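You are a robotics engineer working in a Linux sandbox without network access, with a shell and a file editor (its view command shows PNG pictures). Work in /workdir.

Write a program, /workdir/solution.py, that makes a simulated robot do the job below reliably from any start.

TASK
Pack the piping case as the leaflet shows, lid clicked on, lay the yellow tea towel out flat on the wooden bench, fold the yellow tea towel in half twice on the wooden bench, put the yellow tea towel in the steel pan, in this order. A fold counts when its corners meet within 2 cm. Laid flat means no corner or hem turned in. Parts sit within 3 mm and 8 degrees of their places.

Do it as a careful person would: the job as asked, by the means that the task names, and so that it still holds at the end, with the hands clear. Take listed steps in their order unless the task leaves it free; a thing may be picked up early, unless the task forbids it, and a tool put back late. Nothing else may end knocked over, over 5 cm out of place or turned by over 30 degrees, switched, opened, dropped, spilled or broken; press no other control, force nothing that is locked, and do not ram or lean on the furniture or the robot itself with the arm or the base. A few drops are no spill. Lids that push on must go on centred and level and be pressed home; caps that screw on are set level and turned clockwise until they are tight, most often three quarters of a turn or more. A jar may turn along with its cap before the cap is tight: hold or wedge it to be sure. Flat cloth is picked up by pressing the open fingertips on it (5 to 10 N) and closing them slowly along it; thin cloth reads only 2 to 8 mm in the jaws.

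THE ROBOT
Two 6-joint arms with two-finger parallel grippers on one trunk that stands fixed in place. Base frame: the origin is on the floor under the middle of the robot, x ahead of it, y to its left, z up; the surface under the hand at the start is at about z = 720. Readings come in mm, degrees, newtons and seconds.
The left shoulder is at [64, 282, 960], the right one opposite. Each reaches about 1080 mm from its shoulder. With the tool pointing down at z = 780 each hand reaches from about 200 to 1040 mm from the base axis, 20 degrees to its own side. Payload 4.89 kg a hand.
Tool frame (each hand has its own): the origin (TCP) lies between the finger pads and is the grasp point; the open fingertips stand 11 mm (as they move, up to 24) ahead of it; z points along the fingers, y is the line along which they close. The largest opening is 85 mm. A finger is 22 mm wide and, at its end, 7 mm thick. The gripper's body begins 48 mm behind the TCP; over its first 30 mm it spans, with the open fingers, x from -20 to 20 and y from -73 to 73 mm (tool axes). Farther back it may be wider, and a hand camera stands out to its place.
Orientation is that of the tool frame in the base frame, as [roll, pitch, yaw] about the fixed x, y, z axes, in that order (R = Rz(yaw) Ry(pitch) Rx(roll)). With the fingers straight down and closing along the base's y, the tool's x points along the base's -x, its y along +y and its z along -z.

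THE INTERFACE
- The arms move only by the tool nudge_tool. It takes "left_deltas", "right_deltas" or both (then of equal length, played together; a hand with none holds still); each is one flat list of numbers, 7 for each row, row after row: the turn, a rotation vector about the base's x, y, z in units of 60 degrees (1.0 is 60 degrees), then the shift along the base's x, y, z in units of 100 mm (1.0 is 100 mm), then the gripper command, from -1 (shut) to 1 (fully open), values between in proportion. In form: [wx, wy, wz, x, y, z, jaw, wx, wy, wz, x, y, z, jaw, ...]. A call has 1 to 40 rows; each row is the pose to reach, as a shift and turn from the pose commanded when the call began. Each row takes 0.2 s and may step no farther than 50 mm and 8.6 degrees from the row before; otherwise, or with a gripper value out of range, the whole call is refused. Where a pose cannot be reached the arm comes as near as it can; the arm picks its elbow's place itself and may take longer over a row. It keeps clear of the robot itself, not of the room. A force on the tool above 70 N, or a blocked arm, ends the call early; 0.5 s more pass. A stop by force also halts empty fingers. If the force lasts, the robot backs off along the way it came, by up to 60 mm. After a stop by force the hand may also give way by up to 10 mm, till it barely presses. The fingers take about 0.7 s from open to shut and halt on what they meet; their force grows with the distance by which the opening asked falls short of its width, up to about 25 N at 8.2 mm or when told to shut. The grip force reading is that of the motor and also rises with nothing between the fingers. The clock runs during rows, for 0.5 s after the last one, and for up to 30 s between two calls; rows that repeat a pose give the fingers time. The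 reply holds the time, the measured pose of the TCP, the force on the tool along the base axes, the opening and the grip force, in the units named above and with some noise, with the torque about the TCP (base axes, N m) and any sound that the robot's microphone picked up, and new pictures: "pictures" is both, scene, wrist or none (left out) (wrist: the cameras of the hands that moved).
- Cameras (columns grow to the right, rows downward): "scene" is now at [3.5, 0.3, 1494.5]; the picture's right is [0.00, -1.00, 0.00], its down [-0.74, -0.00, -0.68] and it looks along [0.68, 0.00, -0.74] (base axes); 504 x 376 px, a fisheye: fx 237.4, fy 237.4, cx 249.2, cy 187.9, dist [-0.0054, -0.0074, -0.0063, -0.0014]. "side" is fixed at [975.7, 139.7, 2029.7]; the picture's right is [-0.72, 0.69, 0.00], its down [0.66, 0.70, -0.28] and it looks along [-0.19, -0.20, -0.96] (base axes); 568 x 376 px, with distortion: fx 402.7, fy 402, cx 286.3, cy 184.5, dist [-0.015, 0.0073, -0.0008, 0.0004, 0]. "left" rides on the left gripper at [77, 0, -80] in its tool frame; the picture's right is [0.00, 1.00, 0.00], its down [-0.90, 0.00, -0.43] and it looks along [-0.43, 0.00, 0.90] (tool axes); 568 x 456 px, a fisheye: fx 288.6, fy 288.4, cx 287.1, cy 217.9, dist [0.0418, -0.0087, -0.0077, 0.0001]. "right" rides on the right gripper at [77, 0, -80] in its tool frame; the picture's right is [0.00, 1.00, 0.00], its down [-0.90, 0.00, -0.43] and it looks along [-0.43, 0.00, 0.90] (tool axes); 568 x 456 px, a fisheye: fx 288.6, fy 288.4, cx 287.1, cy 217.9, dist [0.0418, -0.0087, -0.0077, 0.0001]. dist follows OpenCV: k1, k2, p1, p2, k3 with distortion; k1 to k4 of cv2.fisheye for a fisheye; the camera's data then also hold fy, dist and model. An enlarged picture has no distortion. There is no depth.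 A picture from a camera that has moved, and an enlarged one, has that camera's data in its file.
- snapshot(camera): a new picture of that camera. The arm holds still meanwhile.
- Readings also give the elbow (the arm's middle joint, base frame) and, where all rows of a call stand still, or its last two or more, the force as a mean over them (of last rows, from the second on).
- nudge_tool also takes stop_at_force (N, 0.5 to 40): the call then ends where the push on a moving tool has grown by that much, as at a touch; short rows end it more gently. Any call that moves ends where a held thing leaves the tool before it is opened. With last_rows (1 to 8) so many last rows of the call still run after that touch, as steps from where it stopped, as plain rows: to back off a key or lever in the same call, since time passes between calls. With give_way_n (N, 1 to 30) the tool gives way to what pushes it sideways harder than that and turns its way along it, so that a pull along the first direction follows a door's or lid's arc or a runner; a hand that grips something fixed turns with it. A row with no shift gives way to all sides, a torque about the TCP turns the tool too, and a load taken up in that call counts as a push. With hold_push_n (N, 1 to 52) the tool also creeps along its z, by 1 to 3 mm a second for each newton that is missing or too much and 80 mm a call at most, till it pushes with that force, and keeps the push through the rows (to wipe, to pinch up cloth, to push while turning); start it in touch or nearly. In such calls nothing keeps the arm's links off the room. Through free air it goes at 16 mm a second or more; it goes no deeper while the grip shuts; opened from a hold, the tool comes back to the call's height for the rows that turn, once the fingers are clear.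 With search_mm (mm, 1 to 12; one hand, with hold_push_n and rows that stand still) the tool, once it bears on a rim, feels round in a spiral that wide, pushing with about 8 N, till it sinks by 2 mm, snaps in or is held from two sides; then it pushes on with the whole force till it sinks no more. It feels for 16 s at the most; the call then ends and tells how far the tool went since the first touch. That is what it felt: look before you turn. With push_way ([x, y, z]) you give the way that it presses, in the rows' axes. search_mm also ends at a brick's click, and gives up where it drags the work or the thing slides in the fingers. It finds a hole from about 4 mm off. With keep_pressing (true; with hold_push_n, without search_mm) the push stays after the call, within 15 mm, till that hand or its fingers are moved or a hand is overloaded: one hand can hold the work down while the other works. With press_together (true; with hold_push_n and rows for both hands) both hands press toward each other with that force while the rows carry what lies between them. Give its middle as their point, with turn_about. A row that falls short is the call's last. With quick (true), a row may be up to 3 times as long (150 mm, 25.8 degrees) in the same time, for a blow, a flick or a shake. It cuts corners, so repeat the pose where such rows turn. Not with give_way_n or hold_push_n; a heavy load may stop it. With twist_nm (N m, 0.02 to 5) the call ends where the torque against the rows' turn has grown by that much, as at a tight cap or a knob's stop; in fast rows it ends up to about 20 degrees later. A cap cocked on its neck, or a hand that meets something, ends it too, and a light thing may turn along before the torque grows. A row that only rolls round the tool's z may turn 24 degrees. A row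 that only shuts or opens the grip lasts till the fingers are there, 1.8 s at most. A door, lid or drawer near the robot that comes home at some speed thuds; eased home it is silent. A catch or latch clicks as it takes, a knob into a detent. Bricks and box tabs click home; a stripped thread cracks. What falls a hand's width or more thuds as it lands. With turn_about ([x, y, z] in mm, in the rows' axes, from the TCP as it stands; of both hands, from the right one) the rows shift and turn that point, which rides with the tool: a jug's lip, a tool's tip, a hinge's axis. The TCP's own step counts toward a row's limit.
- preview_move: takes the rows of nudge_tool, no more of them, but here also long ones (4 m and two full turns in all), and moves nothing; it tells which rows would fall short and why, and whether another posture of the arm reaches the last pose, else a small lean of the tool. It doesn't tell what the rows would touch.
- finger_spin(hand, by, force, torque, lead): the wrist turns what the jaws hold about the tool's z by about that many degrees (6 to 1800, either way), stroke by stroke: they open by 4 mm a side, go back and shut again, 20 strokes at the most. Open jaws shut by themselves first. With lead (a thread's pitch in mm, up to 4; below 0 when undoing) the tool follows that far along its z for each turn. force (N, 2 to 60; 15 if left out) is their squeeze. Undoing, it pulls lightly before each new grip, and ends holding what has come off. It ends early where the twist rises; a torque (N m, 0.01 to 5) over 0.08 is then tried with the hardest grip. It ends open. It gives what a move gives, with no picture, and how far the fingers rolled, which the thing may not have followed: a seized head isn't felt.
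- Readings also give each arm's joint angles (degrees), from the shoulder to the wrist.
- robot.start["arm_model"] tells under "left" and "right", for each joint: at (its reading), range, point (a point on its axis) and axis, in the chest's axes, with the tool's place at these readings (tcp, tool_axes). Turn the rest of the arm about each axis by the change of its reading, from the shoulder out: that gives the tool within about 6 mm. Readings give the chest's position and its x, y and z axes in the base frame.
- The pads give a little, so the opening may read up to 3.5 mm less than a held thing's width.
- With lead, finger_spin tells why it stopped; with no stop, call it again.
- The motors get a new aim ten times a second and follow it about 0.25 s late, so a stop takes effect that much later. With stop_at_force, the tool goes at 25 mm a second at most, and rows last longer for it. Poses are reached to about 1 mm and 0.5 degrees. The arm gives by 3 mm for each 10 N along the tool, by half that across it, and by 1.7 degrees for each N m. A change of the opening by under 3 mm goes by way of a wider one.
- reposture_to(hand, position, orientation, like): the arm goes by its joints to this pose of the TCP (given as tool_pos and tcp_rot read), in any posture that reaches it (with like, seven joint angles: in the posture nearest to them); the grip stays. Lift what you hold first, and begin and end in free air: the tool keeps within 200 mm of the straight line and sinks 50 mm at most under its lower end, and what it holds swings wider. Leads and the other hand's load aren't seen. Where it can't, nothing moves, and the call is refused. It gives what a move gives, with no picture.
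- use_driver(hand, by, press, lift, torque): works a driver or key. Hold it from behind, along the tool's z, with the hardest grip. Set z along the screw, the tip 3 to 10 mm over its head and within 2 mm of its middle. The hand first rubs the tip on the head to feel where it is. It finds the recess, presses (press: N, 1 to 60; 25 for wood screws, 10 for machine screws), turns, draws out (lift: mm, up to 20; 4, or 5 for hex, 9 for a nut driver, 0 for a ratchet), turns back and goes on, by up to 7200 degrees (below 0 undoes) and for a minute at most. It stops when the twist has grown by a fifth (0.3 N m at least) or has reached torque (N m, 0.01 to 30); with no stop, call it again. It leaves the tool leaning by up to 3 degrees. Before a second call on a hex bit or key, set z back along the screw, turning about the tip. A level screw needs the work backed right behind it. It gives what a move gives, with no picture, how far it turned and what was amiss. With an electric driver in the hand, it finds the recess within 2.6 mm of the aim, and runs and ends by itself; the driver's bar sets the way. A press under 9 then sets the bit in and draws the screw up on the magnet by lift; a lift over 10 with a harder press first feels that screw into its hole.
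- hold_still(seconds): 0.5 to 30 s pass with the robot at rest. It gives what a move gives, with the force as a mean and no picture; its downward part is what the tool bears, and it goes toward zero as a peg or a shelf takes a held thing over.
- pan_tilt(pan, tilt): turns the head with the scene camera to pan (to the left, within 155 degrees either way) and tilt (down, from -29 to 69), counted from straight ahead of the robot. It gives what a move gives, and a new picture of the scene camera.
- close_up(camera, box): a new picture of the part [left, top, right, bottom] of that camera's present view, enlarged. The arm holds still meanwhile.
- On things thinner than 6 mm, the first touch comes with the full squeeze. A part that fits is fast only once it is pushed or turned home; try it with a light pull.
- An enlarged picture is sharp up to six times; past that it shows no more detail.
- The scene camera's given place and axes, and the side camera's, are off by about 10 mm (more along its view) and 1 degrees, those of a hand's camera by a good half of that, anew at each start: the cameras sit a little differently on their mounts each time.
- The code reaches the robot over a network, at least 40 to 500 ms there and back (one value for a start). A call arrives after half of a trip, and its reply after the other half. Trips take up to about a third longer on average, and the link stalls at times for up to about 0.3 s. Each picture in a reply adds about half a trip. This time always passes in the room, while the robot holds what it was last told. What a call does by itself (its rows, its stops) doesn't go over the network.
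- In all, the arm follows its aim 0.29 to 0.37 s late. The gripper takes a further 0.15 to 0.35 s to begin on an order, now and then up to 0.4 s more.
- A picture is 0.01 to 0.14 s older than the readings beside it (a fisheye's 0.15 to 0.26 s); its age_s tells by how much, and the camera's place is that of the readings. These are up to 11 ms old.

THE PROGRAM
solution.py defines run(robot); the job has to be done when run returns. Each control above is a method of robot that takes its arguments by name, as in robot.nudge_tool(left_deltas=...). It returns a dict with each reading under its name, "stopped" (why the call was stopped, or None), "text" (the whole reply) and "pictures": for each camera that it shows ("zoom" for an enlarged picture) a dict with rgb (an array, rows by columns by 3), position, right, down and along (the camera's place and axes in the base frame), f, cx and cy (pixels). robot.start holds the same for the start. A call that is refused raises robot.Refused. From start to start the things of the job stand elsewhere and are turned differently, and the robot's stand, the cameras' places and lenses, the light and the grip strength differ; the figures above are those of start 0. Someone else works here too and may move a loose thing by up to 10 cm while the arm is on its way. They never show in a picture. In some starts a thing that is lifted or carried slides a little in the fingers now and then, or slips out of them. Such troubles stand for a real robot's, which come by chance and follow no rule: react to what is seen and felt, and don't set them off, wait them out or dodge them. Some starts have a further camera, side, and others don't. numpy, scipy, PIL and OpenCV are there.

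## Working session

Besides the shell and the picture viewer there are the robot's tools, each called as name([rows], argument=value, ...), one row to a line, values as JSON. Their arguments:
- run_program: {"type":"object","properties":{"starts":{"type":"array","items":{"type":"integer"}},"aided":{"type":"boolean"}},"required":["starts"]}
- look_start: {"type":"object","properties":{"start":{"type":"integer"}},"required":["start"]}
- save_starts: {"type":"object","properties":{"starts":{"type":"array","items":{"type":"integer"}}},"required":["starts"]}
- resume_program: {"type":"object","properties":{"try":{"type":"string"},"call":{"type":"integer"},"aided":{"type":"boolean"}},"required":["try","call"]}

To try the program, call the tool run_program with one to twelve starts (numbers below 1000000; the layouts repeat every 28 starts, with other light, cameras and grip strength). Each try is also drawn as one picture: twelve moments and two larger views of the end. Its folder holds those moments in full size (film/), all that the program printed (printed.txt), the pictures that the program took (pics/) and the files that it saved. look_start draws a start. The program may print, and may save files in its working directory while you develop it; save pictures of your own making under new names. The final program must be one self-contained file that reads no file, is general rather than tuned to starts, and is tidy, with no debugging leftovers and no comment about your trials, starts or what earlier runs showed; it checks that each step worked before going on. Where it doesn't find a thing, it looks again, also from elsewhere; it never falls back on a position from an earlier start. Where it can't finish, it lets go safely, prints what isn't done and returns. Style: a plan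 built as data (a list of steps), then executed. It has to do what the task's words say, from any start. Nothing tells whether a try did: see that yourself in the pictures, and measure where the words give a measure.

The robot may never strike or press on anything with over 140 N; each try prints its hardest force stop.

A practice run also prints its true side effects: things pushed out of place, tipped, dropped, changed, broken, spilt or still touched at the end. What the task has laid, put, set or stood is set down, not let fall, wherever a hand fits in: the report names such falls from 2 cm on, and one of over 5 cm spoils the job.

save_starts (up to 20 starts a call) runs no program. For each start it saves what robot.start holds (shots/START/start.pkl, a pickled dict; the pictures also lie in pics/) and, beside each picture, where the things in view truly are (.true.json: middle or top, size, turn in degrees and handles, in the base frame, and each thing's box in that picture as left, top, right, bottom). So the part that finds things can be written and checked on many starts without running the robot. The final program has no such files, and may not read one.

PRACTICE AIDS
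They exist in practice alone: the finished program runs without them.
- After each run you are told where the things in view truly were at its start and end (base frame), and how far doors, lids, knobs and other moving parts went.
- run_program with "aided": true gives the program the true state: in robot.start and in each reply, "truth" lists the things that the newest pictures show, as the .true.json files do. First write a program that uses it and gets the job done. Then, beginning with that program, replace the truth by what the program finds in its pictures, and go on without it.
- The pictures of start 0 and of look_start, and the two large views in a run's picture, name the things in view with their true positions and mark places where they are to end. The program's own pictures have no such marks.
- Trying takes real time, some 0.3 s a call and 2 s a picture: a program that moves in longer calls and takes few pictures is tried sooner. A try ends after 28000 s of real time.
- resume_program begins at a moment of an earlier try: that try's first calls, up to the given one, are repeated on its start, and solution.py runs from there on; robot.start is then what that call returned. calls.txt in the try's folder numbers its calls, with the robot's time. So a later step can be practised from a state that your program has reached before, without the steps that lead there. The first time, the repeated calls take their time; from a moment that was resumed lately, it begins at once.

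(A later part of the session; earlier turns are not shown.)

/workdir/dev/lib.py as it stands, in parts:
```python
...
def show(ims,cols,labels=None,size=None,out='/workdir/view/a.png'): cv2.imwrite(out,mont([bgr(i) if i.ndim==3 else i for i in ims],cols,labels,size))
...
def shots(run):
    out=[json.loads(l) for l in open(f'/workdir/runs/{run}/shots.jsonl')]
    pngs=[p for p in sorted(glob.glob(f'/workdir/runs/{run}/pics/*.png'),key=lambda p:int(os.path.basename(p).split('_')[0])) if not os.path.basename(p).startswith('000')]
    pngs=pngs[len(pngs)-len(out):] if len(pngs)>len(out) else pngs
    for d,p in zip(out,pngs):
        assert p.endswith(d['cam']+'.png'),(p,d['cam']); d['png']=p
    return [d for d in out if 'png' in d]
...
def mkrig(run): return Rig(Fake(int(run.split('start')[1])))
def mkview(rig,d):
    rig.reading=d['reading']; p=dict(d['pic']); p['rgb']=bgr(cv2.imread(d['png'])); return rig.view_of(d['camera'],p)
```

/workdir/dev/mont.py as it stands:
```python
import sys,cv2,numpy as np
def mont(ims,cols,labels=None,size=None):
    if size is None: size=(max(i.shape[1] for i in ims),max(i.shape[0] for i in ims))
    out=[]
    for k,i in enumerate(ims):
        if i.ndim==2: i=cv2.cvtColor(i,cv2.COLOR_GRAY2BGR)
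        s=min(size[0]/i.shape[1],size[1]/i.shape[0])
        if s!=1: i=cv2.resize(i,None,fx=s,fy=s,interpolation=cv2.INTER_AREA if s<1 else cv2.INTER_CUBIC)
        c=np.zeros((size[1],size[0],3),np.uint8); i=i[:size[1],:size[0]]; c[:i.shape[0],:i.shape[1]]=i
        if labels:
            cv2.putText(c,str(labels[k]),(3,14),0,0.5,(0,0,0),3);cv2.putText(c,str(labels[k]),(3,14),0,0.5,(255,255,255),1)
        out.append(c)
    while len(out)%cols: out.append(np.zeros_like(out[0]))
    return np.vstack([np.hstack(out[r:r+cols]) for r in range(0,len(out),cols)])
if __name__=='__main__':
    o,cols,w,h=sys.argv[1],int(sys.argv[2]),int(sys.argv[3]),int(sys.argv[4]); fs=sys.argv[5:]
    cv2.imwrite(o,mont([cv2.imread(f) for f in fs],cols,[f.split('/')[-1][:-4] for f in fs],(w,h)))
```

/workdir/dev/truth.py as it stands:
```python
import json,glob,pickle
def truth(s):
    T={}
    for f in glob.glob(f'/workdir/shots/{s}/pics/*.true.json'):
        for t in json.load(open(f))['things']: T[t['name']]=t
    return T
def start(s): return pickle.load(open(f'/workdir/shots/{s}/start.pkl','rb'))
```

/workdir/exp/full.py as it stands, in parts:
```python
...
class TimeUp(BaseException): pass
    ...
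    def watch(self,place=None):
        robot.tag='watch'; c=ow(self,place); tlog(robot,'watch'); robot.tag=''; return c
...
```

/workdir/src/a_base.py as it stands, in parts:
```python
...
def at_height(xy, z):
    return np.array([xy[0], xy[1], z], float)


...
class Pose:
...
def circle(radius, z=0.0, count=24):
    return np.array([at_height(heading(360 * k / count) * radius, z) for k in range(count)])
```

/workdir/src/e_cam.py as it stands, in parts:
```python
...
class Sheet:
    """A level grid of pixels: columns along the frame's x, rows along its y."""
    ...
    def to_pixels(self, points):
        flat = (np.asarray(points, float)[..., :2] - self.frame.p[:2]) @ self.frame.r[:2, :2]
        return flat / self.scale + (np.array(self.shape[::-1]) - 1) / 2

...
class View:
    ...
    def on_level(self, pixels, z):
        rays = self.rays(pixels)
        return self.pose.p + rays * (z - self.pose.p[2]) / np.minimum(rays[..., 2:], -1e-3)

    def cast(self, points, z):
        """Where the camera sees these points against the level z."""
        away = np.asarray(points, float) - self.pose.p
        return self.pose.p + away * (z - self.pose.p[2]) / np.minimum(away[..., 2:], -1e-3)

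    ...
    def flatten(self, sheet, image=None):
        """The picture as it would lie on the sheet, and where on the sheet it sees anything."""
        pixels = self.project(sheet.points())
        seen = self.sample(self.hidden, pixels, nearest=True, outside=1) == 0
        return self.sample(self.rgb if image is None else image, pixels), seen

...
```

```bash
cd /workdir && cat dev/watch.py
```

```text
"""python dev/watch.py RUN first last [tag] : top-down views of the watch pictures with true corners"""
import sys
def log(*a): pass
exec(open('/workdir/dev/lib.py').read())
run=sys.argv[1]; a,b=int(sys.argv[2]),int(sys.argv[3]); tag=sys.argv[4] if len(sys.argv)>4 else 'watch'
rig=mkrig(run); ims=[]; labs=[]; last=-9
for d in shots(run):
    if a<=d['n']<=b and (d['tag']==tag or tag=='all'):
        if tag=='watch' and d['n']-last<=3: continue
        last=d['n']; v=mkview(rig,d); t=d['truth'].get('yellow tea towel'); B=d['truth'].get('wooden bench')
        c=np.mean(t['own_corners'],0) if t else v.on_level(v.centre,722)
        sh=Sheet(Pose(at_height(c,722),np.array([[0,-1,0],[-1,0,0],[0,0,-1.]])),(640,560),2.0)
        im,seen=v.flatten(sh); im=im.copy()
        for k,q in enumerate(t['own_corners'] if t else []):
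            p=tuple(int(x) for x in sh.to_pixels(v.cast(np.array(q),722))); cv2.circle(im,p,2,(255,0,0),-1); cv2.putText(im,str(k),(p[0]+3,p[1]-3),0,0.45,(0,0,255),1)
        ims.append(im); labs.append(f"{d['n']} {t['lies_open'] if t else ''}")
show(ims[:20],4,labs[:20])
```

```bash
cd /workdir
python dev/watch.py runs/024_start56 230 660
```

```text
Traceback (most recent call last):
  File "/workdir/dev/watch.py", line 7, in <module>
    for d in shots(run):
             ~~~~~^^^^^
  File "<string>", line 15, in shots
FileNotFoundError: [Errno 2] No such file or directory: '/workdir/runs/runs/024_start56/shots.jsonl'
```

View /workdir/view/a.png

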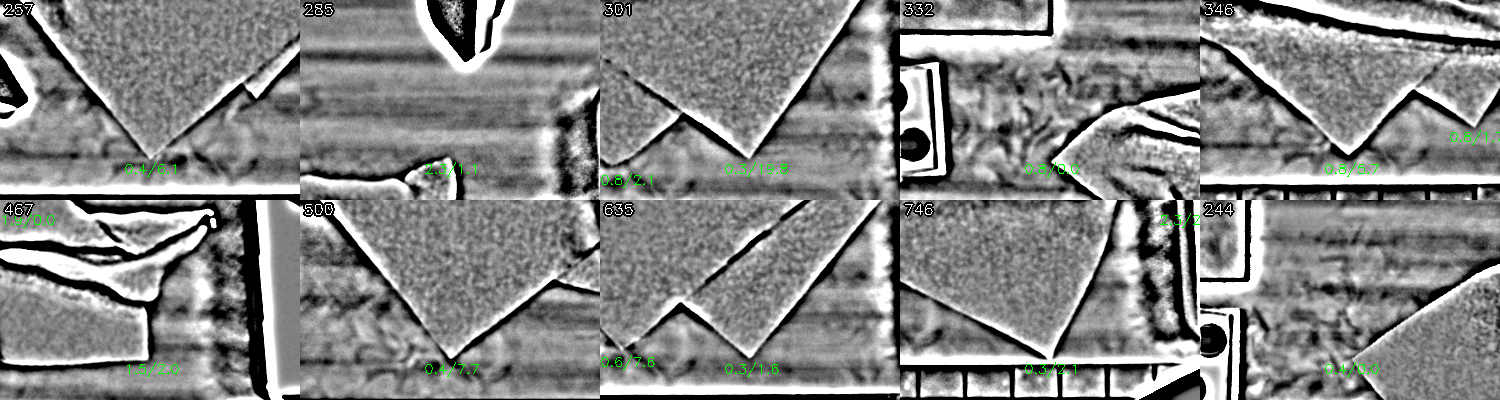

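```bash
cd /workdir && python dev/watch.py 024_start56 230 660
```

```text
(no output)
```

View /workdir/view/a.png

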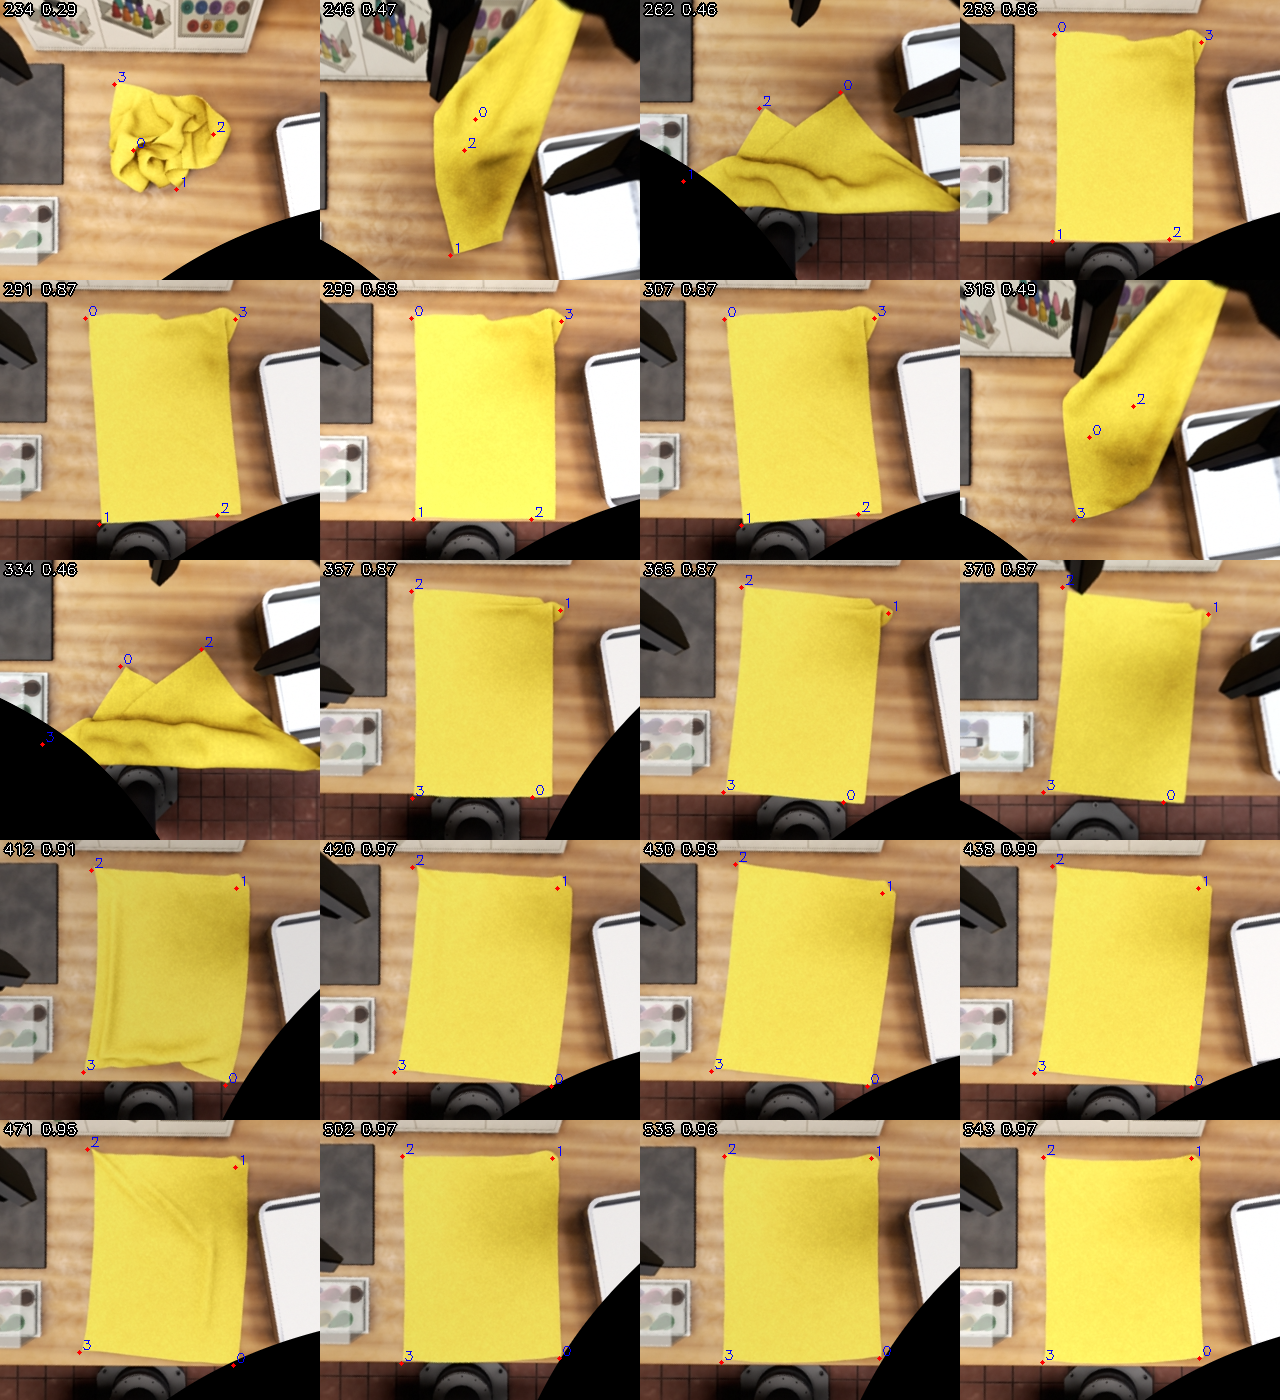

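```bash
cd /workdir && cat > dev/watch.py <<'EOF'
"""python dev/watch.py RUN:n,n,n ... : top-down views of the watch pictures at (or just before) these calls, with true corners"""
import sys
def log(*a): pass
exec(open('/workdir/dev/lib.py').read())
ims=[]; labs=[]
for arg in sys.argv[1:]:
    run,ns=arg.split(':'); rig=mkrig(run); S=list(shots(run))
    for n in map(int,ns.split(',')):
        d=[d for d in S if d['n']<=n][-1]; v=mkview(rig,d); t=d['truth'].get('yellow tea towel')
        c=np.mean(t['own_corners'],0) if t else v.on_level(v.centre,722)
        sh=Sheet(Pose(at_height(c,722),np.array([[0,-1,0],[-1,0,0],[0,0,-1.]])),(520,520),1.7)
        im,seen=v.flatten(sh); g=im.astype(np.float32); y=g[...,1]; hp=y-cv2.GaussianBlur(y,(0,0),9); im=np.clip(g*0.85+2.0*cv2.GaussianBlur(hp,(0,0),0.8)[...,None],0,255).astype(np.uint8)
        for k,q in enumerate(t['own_corners'] if t else []):
            p=tuple(int(x) for x in sh.to_pixels(v.cast(np.array(q),722))); cv2.circle(im,p,2,(255,0,0),-1); cv2.putText(im,str(k),(p[0]+3,p[1]-3),0,0.45,(0,0,255),1)
        ims.append(im); labs.append(f"{run[9:]} {d['n']} {t['lies_open'] if t else ''}")
show(ims[:25],5,labs[:25])
EOF
python dev/watch.py 024_start62:277,314,353,403,523,586 024_start69:321,440,501,568,637 024_start65:269,279,407,415,445 024_start64:299,346,395,472
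```

```text
(no output)
```

View /workdir/view/a.png

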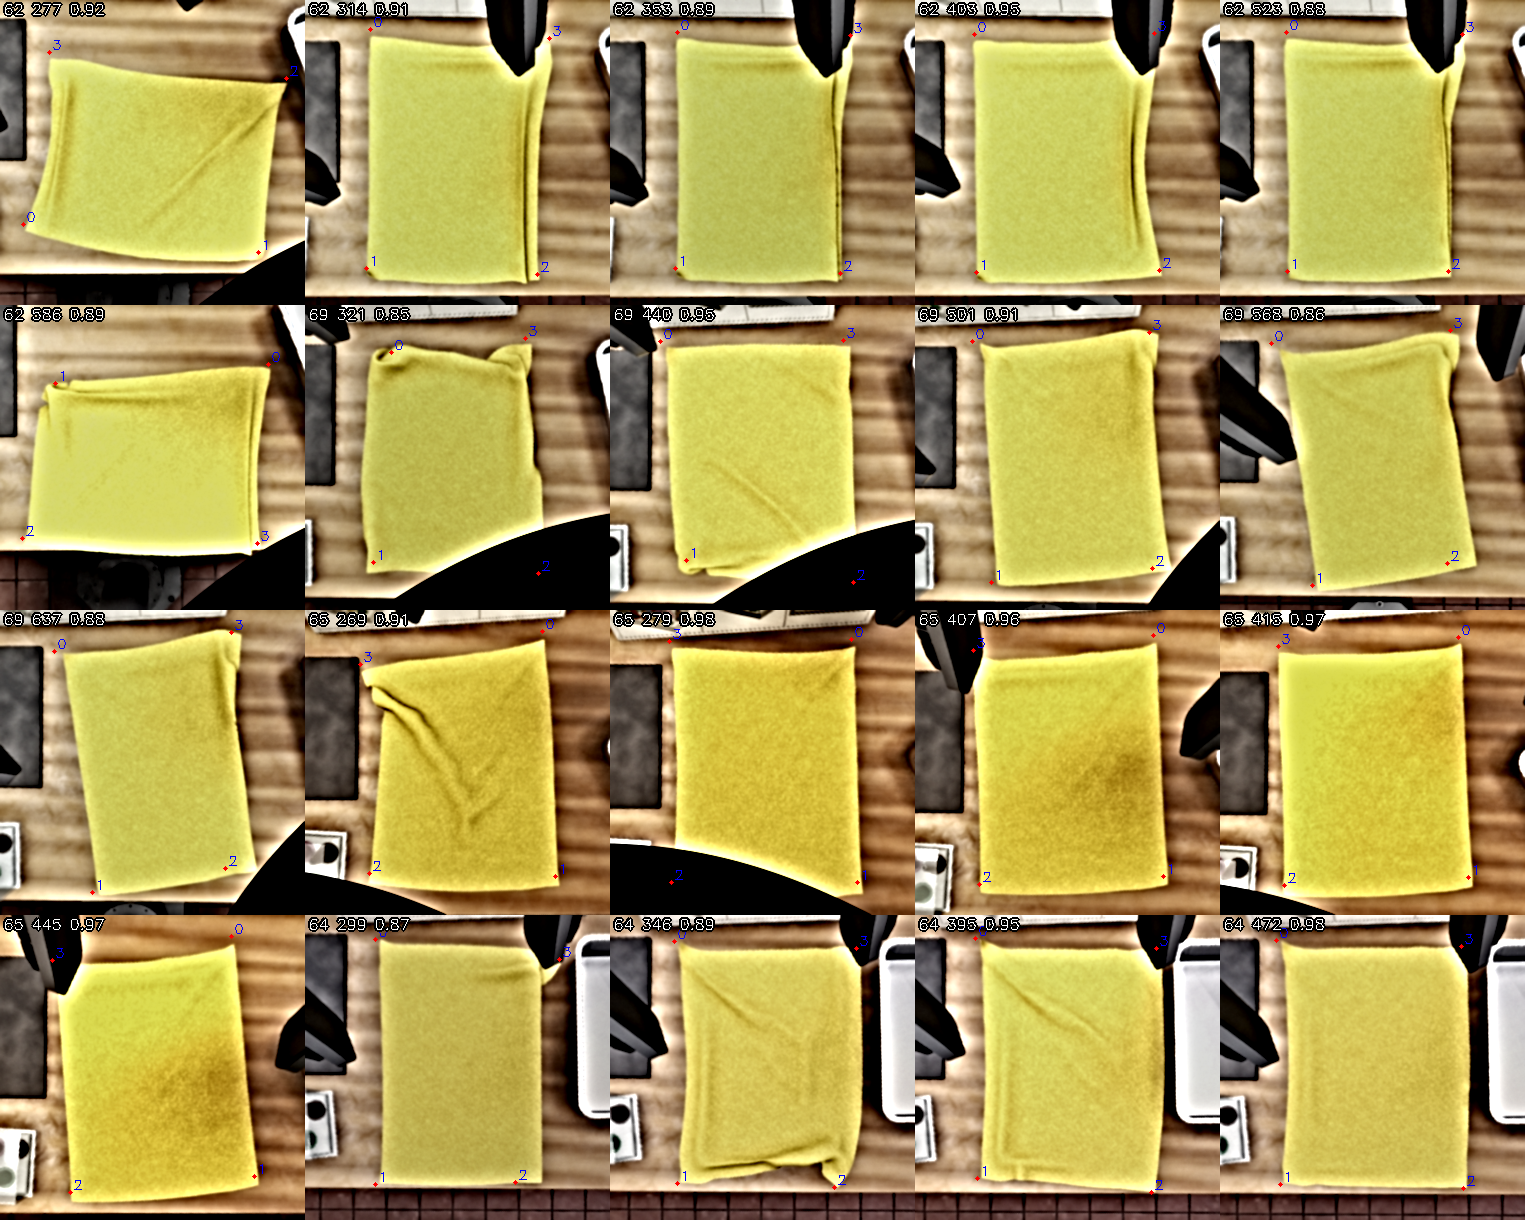

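```bash
cd /workdir && python dev/watch.py 024_start59:217,227,243,265 024_start60:285,295 024_start61:322,332,366,382 024_start65:219,229 024_start68:235,245 024_start71:286,296,327 024_start66:232,320 024_start57:276 024_start69:282 024_start62:232,242,651 024_start71:475; grep -h "CORNERS" runs/024_start{59,60,61,62,65,66,68,71}/log.txt | head -0; for s in 59 60 61 62 65 66 68 71; do grep -m1 CORNERS runs/024_start$s/log.txt | cut -c1-200; grep -m1 SCHEME runs/024_start$s/log.txt | cut -c1-50; done
```

```text
CORNERS [([911, -18], 38, 1.8), ([722, -213], -121, 2.6), ([691, -44], 155, 18.1), ([758, 10], 93, 9.8), ([687, -125], -159, 13.1), ([881, -129], -32, 5.5)]
SCHEME 68 {'right': ([882, -41, 721], 38)} [102. 1
CORNERS [([870, -154], 34, 2.1), ([690, -361], -97, 2.7), ([662, -123], 123, 4.8), ([638, -165], 158, 7.7), ([640, -253], -158, 5.0), ([639, -207], 8, 8.1), ([813, -281], -41, 8.8)]
SCHEME 36 {'right': ([839, -175, 721], 34)} [118. 
CORNERS [([664, -117], -120, 0.5), ([823, 82], 60, 2.2), ([817, -38], -37, 3.0), ([628, 66], 155, 6.3), ([684, 105], 83, 4.7), ([622, 6], -173, 7.4)]
SCHEME 44 {'right': ([682, -85, 721], -120)} [118.
CORNERS [([563, -233], -141, 0.3), ([798, -37], 34, 4.3), ([745, -223], -42, 3.8), ([566, -33], 142, 9.6), ([645, 4], 82, 7.3), ([555, -76], -1, 8.6), ([553, -116], -167, 7.7)]
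SCHEME 0 {'right': ([591, -210, 721], -141)} [141.
CORNERS [([693, 273], 33, 1.7), ([459, 92], -130, 3.4), ([452, 281], 155, 10.5), ([444, 230], 178, 7.9)]
SCHEME 34 {'left': ([662, 253, 721], 33)} [142.  -
CORNERS [([796, 30], 58, 0.7), ([600, -96], -169, 7.4), ([799, -191], -66, 6.8), ([839, -134], -8, 4.3), ([650, -185], -116, 6.8), ([739, -209], -99, 32.6), ([701, -205], -106, 12.7), ([644, -22], 114
SCHEME 47 {'right': ([777, -2, 721], 58)} [118.  4
CORNERS [([768, -169], -128, 1.3), ([951, 21], 41, 1.7), ([732, -10], 173, 7.2), ([800, 52], 88, 10.2), ([933, -88], -33, 5.0), ([732, -64], -175, 7.4)]
SCHEME 82 {'right': ([791, -140, 721], -128)} [101
CORNERS [([858, 175], 33, 4.1), ([636, 70], -173, 11.3), ([884, 57], -20, 7.2), ([731, -40], -97, 8.4), ([654, 36], 44, 7.7), ([682, -7], -129, 10.8), ([670, 134], 122, 9.4)]
SCHEME 24 {'left': ([801, 138, 721], 33)} [178. 25
```

View /workdir/view/a.png

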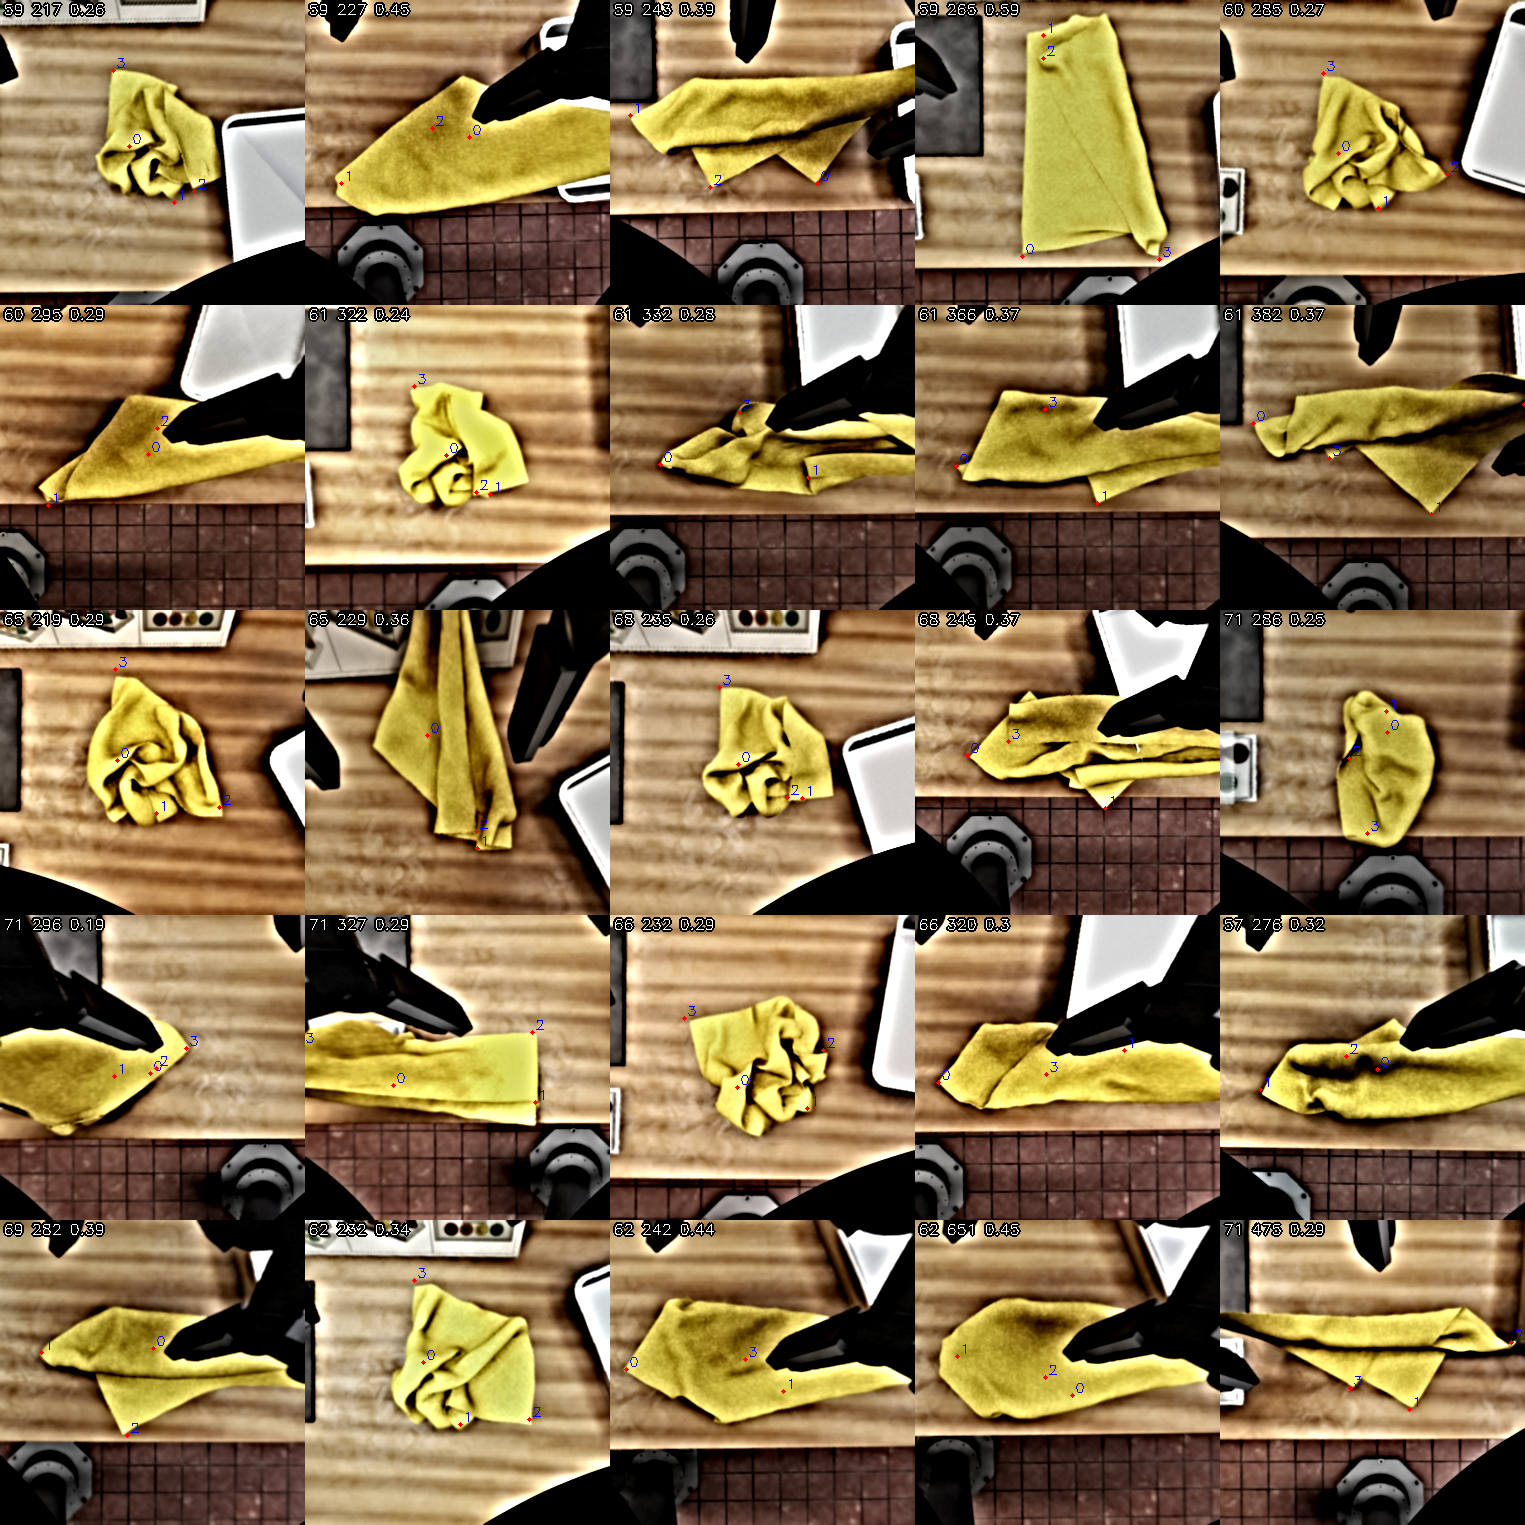

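```bash
cd /workdir && grep TRUTH runs/024_start64/log.txt | tail -4 | cut -c1-140; awk '/fold the towel in half again/{f=1} f' runs/024_start64/log.txt | grep -v 'box\|plan\|snaps' | cut -c1-150 | sed -n '1,60p' | grep -v '^#5[01]' | tail -32; python - <<'EOF'
import json
for l in open('runs/024_start64/shots.jsonl'):
    d=json.loads(l)
    if d['n']>470: print(d['n'],d.get('file'),d.get('camera'),end=' | ')
EOF
ls runs/024_start64/pics | tail -30 | grep png | tr '\n' ' '
```

```text
TRUTH watch open 0.98 top 740.0 corners [[994, 87, 740], [593, 89, 721], [586, -222, 721], [997, -219, 723]] d01,32,03,12,02,13 [401, 411, 3
TRUTH watch open 0.49 top 740.0 corners [[803, 94, 740], [795, 94, 721], [803, -219, 721], [806, -214, 726]] d01,32,03,12,02,13 [21, 8, 308,
TRUTH watch open 0.28 top 754.0 corners [[647, 40, 734], [648, 35, 721], [669, 13, 722], [669, 11, 721]] d01,32,03,12,02,13 [14, 2, 39, 30, 
TRUTH watch open 0.2 top 777.0 corners [[926, -301, 727], [915, -301, 725], [816, -330, 728], [832, -342, 731]] d01,32,03,12,02,13 [11, 20, 
#497 t1250 r1986 nudge  l9 [771.9, -56.8, 747.5] F[-0.11, 0.94, 7.55] w6.7 g2.7 
#498 t1252 r1992 nudge  l1 [771.7, -57.1, 747.5] F[0.2, -0.6, 7.8] w3.6 g38.9 
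  PINCH left 0 3.6 38.9
#499 t1257 r2006 nudge  r19 [621.6, -59.3, 829.0] F[0.9, -0.3, 0.3] w48.4 g0.1 
  PINCH right 0 2.0 36.1
  PINCH right 1 2.4 30.1
#520 t1309 r2146 nudge  r10 [632.0, -58.9, 748.2] F[0.22, -1.04, 7.94] w7.2 g6.9 
#521 t1315 r2162 nudge  r1 [631.9, -58.8, 748.1] F[0.1, -0.5, 7.8] w7.2 g6.7 
#522 t1317 r2168 nudge  r1 [631.5, -58.8, 748.2] F[1.1, -0.6, 3.8] w3.5 g39.4 
#523 t1318 r2171 nudge  r1 [631.7, -58.6, 748.2] F[0.32, -0.22, 4.22] w3.5 g38.5 
  PINCH right 2 3.5 38.5
#524 t1326 r2195 nudge  l28 [532.4, -3.7, 926.6] F[0.46, -0.4, -0.03] w3.6 g38.5 r28 [532.5, -134.2, 922.9] F[-0.22, 0.55, -0.03] w3.5 g38.6 
#525 t1332 r2220 nudge  l26 [778.4, -4.8, 755.4] F[-0.2, -0.3, 1.8] w3.6 g38.5 r26 [777.3, -133.9, 752.9] F[-1.3, 0.1, 2.7] w3.5 g38.6 
#526 t1335 r2229 nudge  l4 [778.1, -5.2, 754.8] F[-0.22, 0.05, 0.64] w46.4 g0.0 r4 [777.4, -133.9, 752.1] F[0.05, -0.07, 0.52] w46.4 g0.1 
#527 t1337 r2234 nudge  l6 [777.9, -5.1, 839.9] F[-1.2, 0.5, 0.3] w46.4 g0.1 r6 [777.9, -134.8, 840.3] F[0.9, -0.6, -0.5] w46.4 g0.1 
#528 t1343 r2237 nudge  l22 [389.8, 589.4, 1129.0] F[0.3, -1.1, -0.1] w46.4 g0.1 
#529 t1346 r2239 nudge  r9 [733.9, -25.5, 1064.9] F[0.0, -0.2, 0.7] w85.3 g0.1 
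TRUTH watch open 0.28 top 754.0 corners [[647, 40, 734], [648, 35, 721], [669, 13, 722], [669, 11, 721]] d01,32,03,12,02,13 [14, 2, 39, 30, 37, 32]
FOLD? [161. 169. 211. 215.] [ 5.4 14.8  4.6  4.7]
===== put the towel in the pan
#531 t1350 r2243 nudge  r11 [858.1, -327.5, 1051.2] F[-0.6, 0.4, -0.7] w85.3 g0.0 
SCHEME 11 {'right': ([671, 12, 722], 175)} [ 163. -361.] 40  12.0 0 {'r': [0, 0, 0, 0, 0, 0, 0, 0, 0, 0, 0, 0, 0]}
#533 t1356 r2253 nudge  r13 [671.0, 11.9, 824.9] F[-0.6, -0.6, -0.1] w64.4 g0.1 
  shift [2. 2. 0.] 4.4 0.79 160
#535 t1359 r2256 nudge  r5 [670.3, 13.1, 757.1] F[-0.1, -0.4, 0.3] w64.4 g0.0 
#536 t1361 r2260 nudge  r7 [670.5, 12.5, 740.3] F[0.8, 0.4, 0.8] w64.4 g0.0 stopped in row 7 (right hand): the force on the tool changed
#537 t1365 r2271 nudge  r11 [669.8, -7.4, 745.9] F[1.0, 3.4, 9.5] w13.8 g9.9 
#538 t1367 r2278 nudge  r1 [669.6, -9.0, 745.6] F[-2.0, 0.2, 8.9] w8.8 g26.3 
  PINCH right 0 8.8 26.3
#539 t1376 r2306 nudge  r37 [732.0, -451.5, 987.2] F[-0.08, -0.33, -0.38] w3.7 g39.1 
#540 t1381 r2323 nudge  r21 [896.2, -315.7, 757.3] F[0.0, -0.2, 0.5] w3.2 g38.9 
#541 t1384 r2330 nudge  r4 [896.3, -316.0, 757.4] F[0.03, -0.12, -0.13] w46.0 g0.1 
472 None right | 474 None right | 490 None right | 494 None left | 530 None right | 532 None right | 534 None right | 544 None right | 489_right.png 497_right.png 505_right.png 507_right.png 516_right.png 518_right.png 526_right.png 528_right.png 530_right.png 547_right.png 551_left.png 589_right.png 591_right.png 593_right.png 604_right.png 
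```

```bash
cd /workdir && python - <<'EOF'
def log(*a): pass
exec(open('/workdir/dev/lib.py').read())
run='024_start64'; rig=mkrig(run); ims=[];labs=[]
for d in shots(run):
    if d['n'] in (472,490,494,530,534,544):
        v=mkview(rig,d); t=d['truth'].get('yellow tea towel'); c=np.mean(t['own_corners'],0)
        if d['n']>=490: c=c+[-60,0,0] if d['n']<500 else c+[40,-80,0] if d['n']<540 else c
        sh=Sheet(Pose(at_height(c,724),np.array([[0,-1,0],[-1,0,0],[0,0,-1.]])),(400,400),0.9)
        im,seen=v.flatten(sh); g=im.astype(np.float32); y=g[...,1]; hp=y-cv2.GaussianBlur(y,(0,0),14); im=np.clip(g*0.85+2.0*cv2.GaussianBlur(hp,(0,0),1.2)[...,None],0,255).astype(np.uint8)
        for k,q in enumerate(t['own_corners']):
            p=tuple(int(x) for x in sh.to_pixels(v.cast(np.array(q),724))); cv2.circle(im,p,2,(255,0,0),-1); cv2.putText(im,str(k),(p[0]+3,p[1]-3),0,0.45,(0,0,255),1)
        ims.append(im); labs.append(str(d['n']))
show(ims,3,labs)
EOF
cat dev/lib.py | head -30; cat exp/rec.py
```

```text
import sys,glob,json,pickle,os
sys.path.insert(0,'/workdir/dev')
from truth import truth,start
from mont import mont
for f in sorted(glob.glob('/workdir/src/*.py')): exec(compile(open(f).read(),f,'exec'))
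def bgr(i): return np.ascontiguousarray(i[...,::-1])
def show(ims,cols,labels=None,size=None,out='/workdir/view/a.png'): cv2.imwrite(out,mont([bgr(i) if i.ndim==3 else i for i in ims],cols,labels,size))
def loadpic(png):
    d=json.load(open(png[:-3]+'json')); d['rgb']=bgr(cv2.imread(png)); return d
class Still:
    """fake robot that only returns the start pictures"""
    def __init__(s,n): s.start=start(n)
    def snapshot(s,camera): return {'pictures':{camera:s.start['pictures'][camera]}}
def shots(run):
    out=[json.loads(l) for l in open(f'/workdir/runs/{run}/shots.jsonl')]
    pngs=[p for p in sorted(glob.glob(f'/workdir/runs/{run}/pics/*.png'),key=lambda p:int(os.path.basename(p).split('_')[0])) if not os.path.basename(p).startswith('000')]
    pngs=pngs[len(pngs)-len(out):] if len(pngs)>len(out) else pngs
    for d,p in zip(out,pngs):
        assert p.endswith(d['cam']+'.png'),(p,d['cam']); d['png']=p
    return [d for d in out if 'png' in d]
class Fake:
    def __init__(s,n): s.start=start(n%28)
def mkrig(run): return Rig(Fake(int(run.split('start')[1])))
def mkview(rig,d):
    rig.reading=d['reading']; p=dict(d['pic']); p['rgb']=bgr(cv2.imread(d['png'])); return rig.view_of(d['camera'],p)

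# ======== development only: logs every call, keeps readings beside pictures
import json as _json
_LOG=[]
def log(*a):
    if not _LOG: _LOG.append(open('log.txt','a'))
    print(*a,file=_LOG[0],flush=True)
def _js(o): return o.tolist() if hasattr(o,'tolist') else str(o)
class Rec:
    def __init__(s,robot):
        s._r=robot; s.start=robot.start; s.Refused=robot.Refused; s.truth={}; s.n=0; s.tag=''; s.last=robot.start; s.t0=time.time()
        s._take(robot.start); s.f=open('shots.jsonl','a')
    def _take(s,r):
        tr=r.get('truth')
        if tr:
            for t in (tr['things'] if isinstance(tr,dict) else tr): s.truth[t['name']]=t
        if 'left_tool_pos' in r: s.last=r
    def __getattr__(s,name):
        def call(**kw):
            t=time.time(); r=getattr(s._r,name)(**kw); s._take(r)
            if name!='preview_move': s.n+=1
            hands=[h for h in HANDS if h+'_deltas' in kw]
            odd=[f'{k}:{str(v)[:90]}' for k,v in r.items() if not k.startswith(('left_','right_','left joints','right joints','chest','head','stopped')) and k not in('text','pictures','time','truth')]
            log(f"#{s.n} t{r.get('time',0):.0f} r{time.time()-s.t0:.0f} {name[:5]}",kw.get('camera',''),*[f"{h[0]}{len(kw[h+'_deltas'])//7} {r[h+'_tool_pos']} F{r.get(h+'_mean force',r[h+'_ft_force'])} w{r[h+'_gripper_width']} g{r[h+'_finger_force']}" for h in hands],(r.get('stopped') or '')[:60],*odd)
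            for cam,p in (r.get('pictures') or {}).items():
                print(_json.dumps(dict(n=s.n,cam=cam,camera=kw.get('camera',cam),tag=s.tag,pic={k:v for k,v in p.items() if k!='rgb'},reading={k:v for k,v in s.last.items() if k.startswith(('left_','right_'))},truth=s.truth),default=_js),file=s.f,flush=True)
            return r
        return call
```

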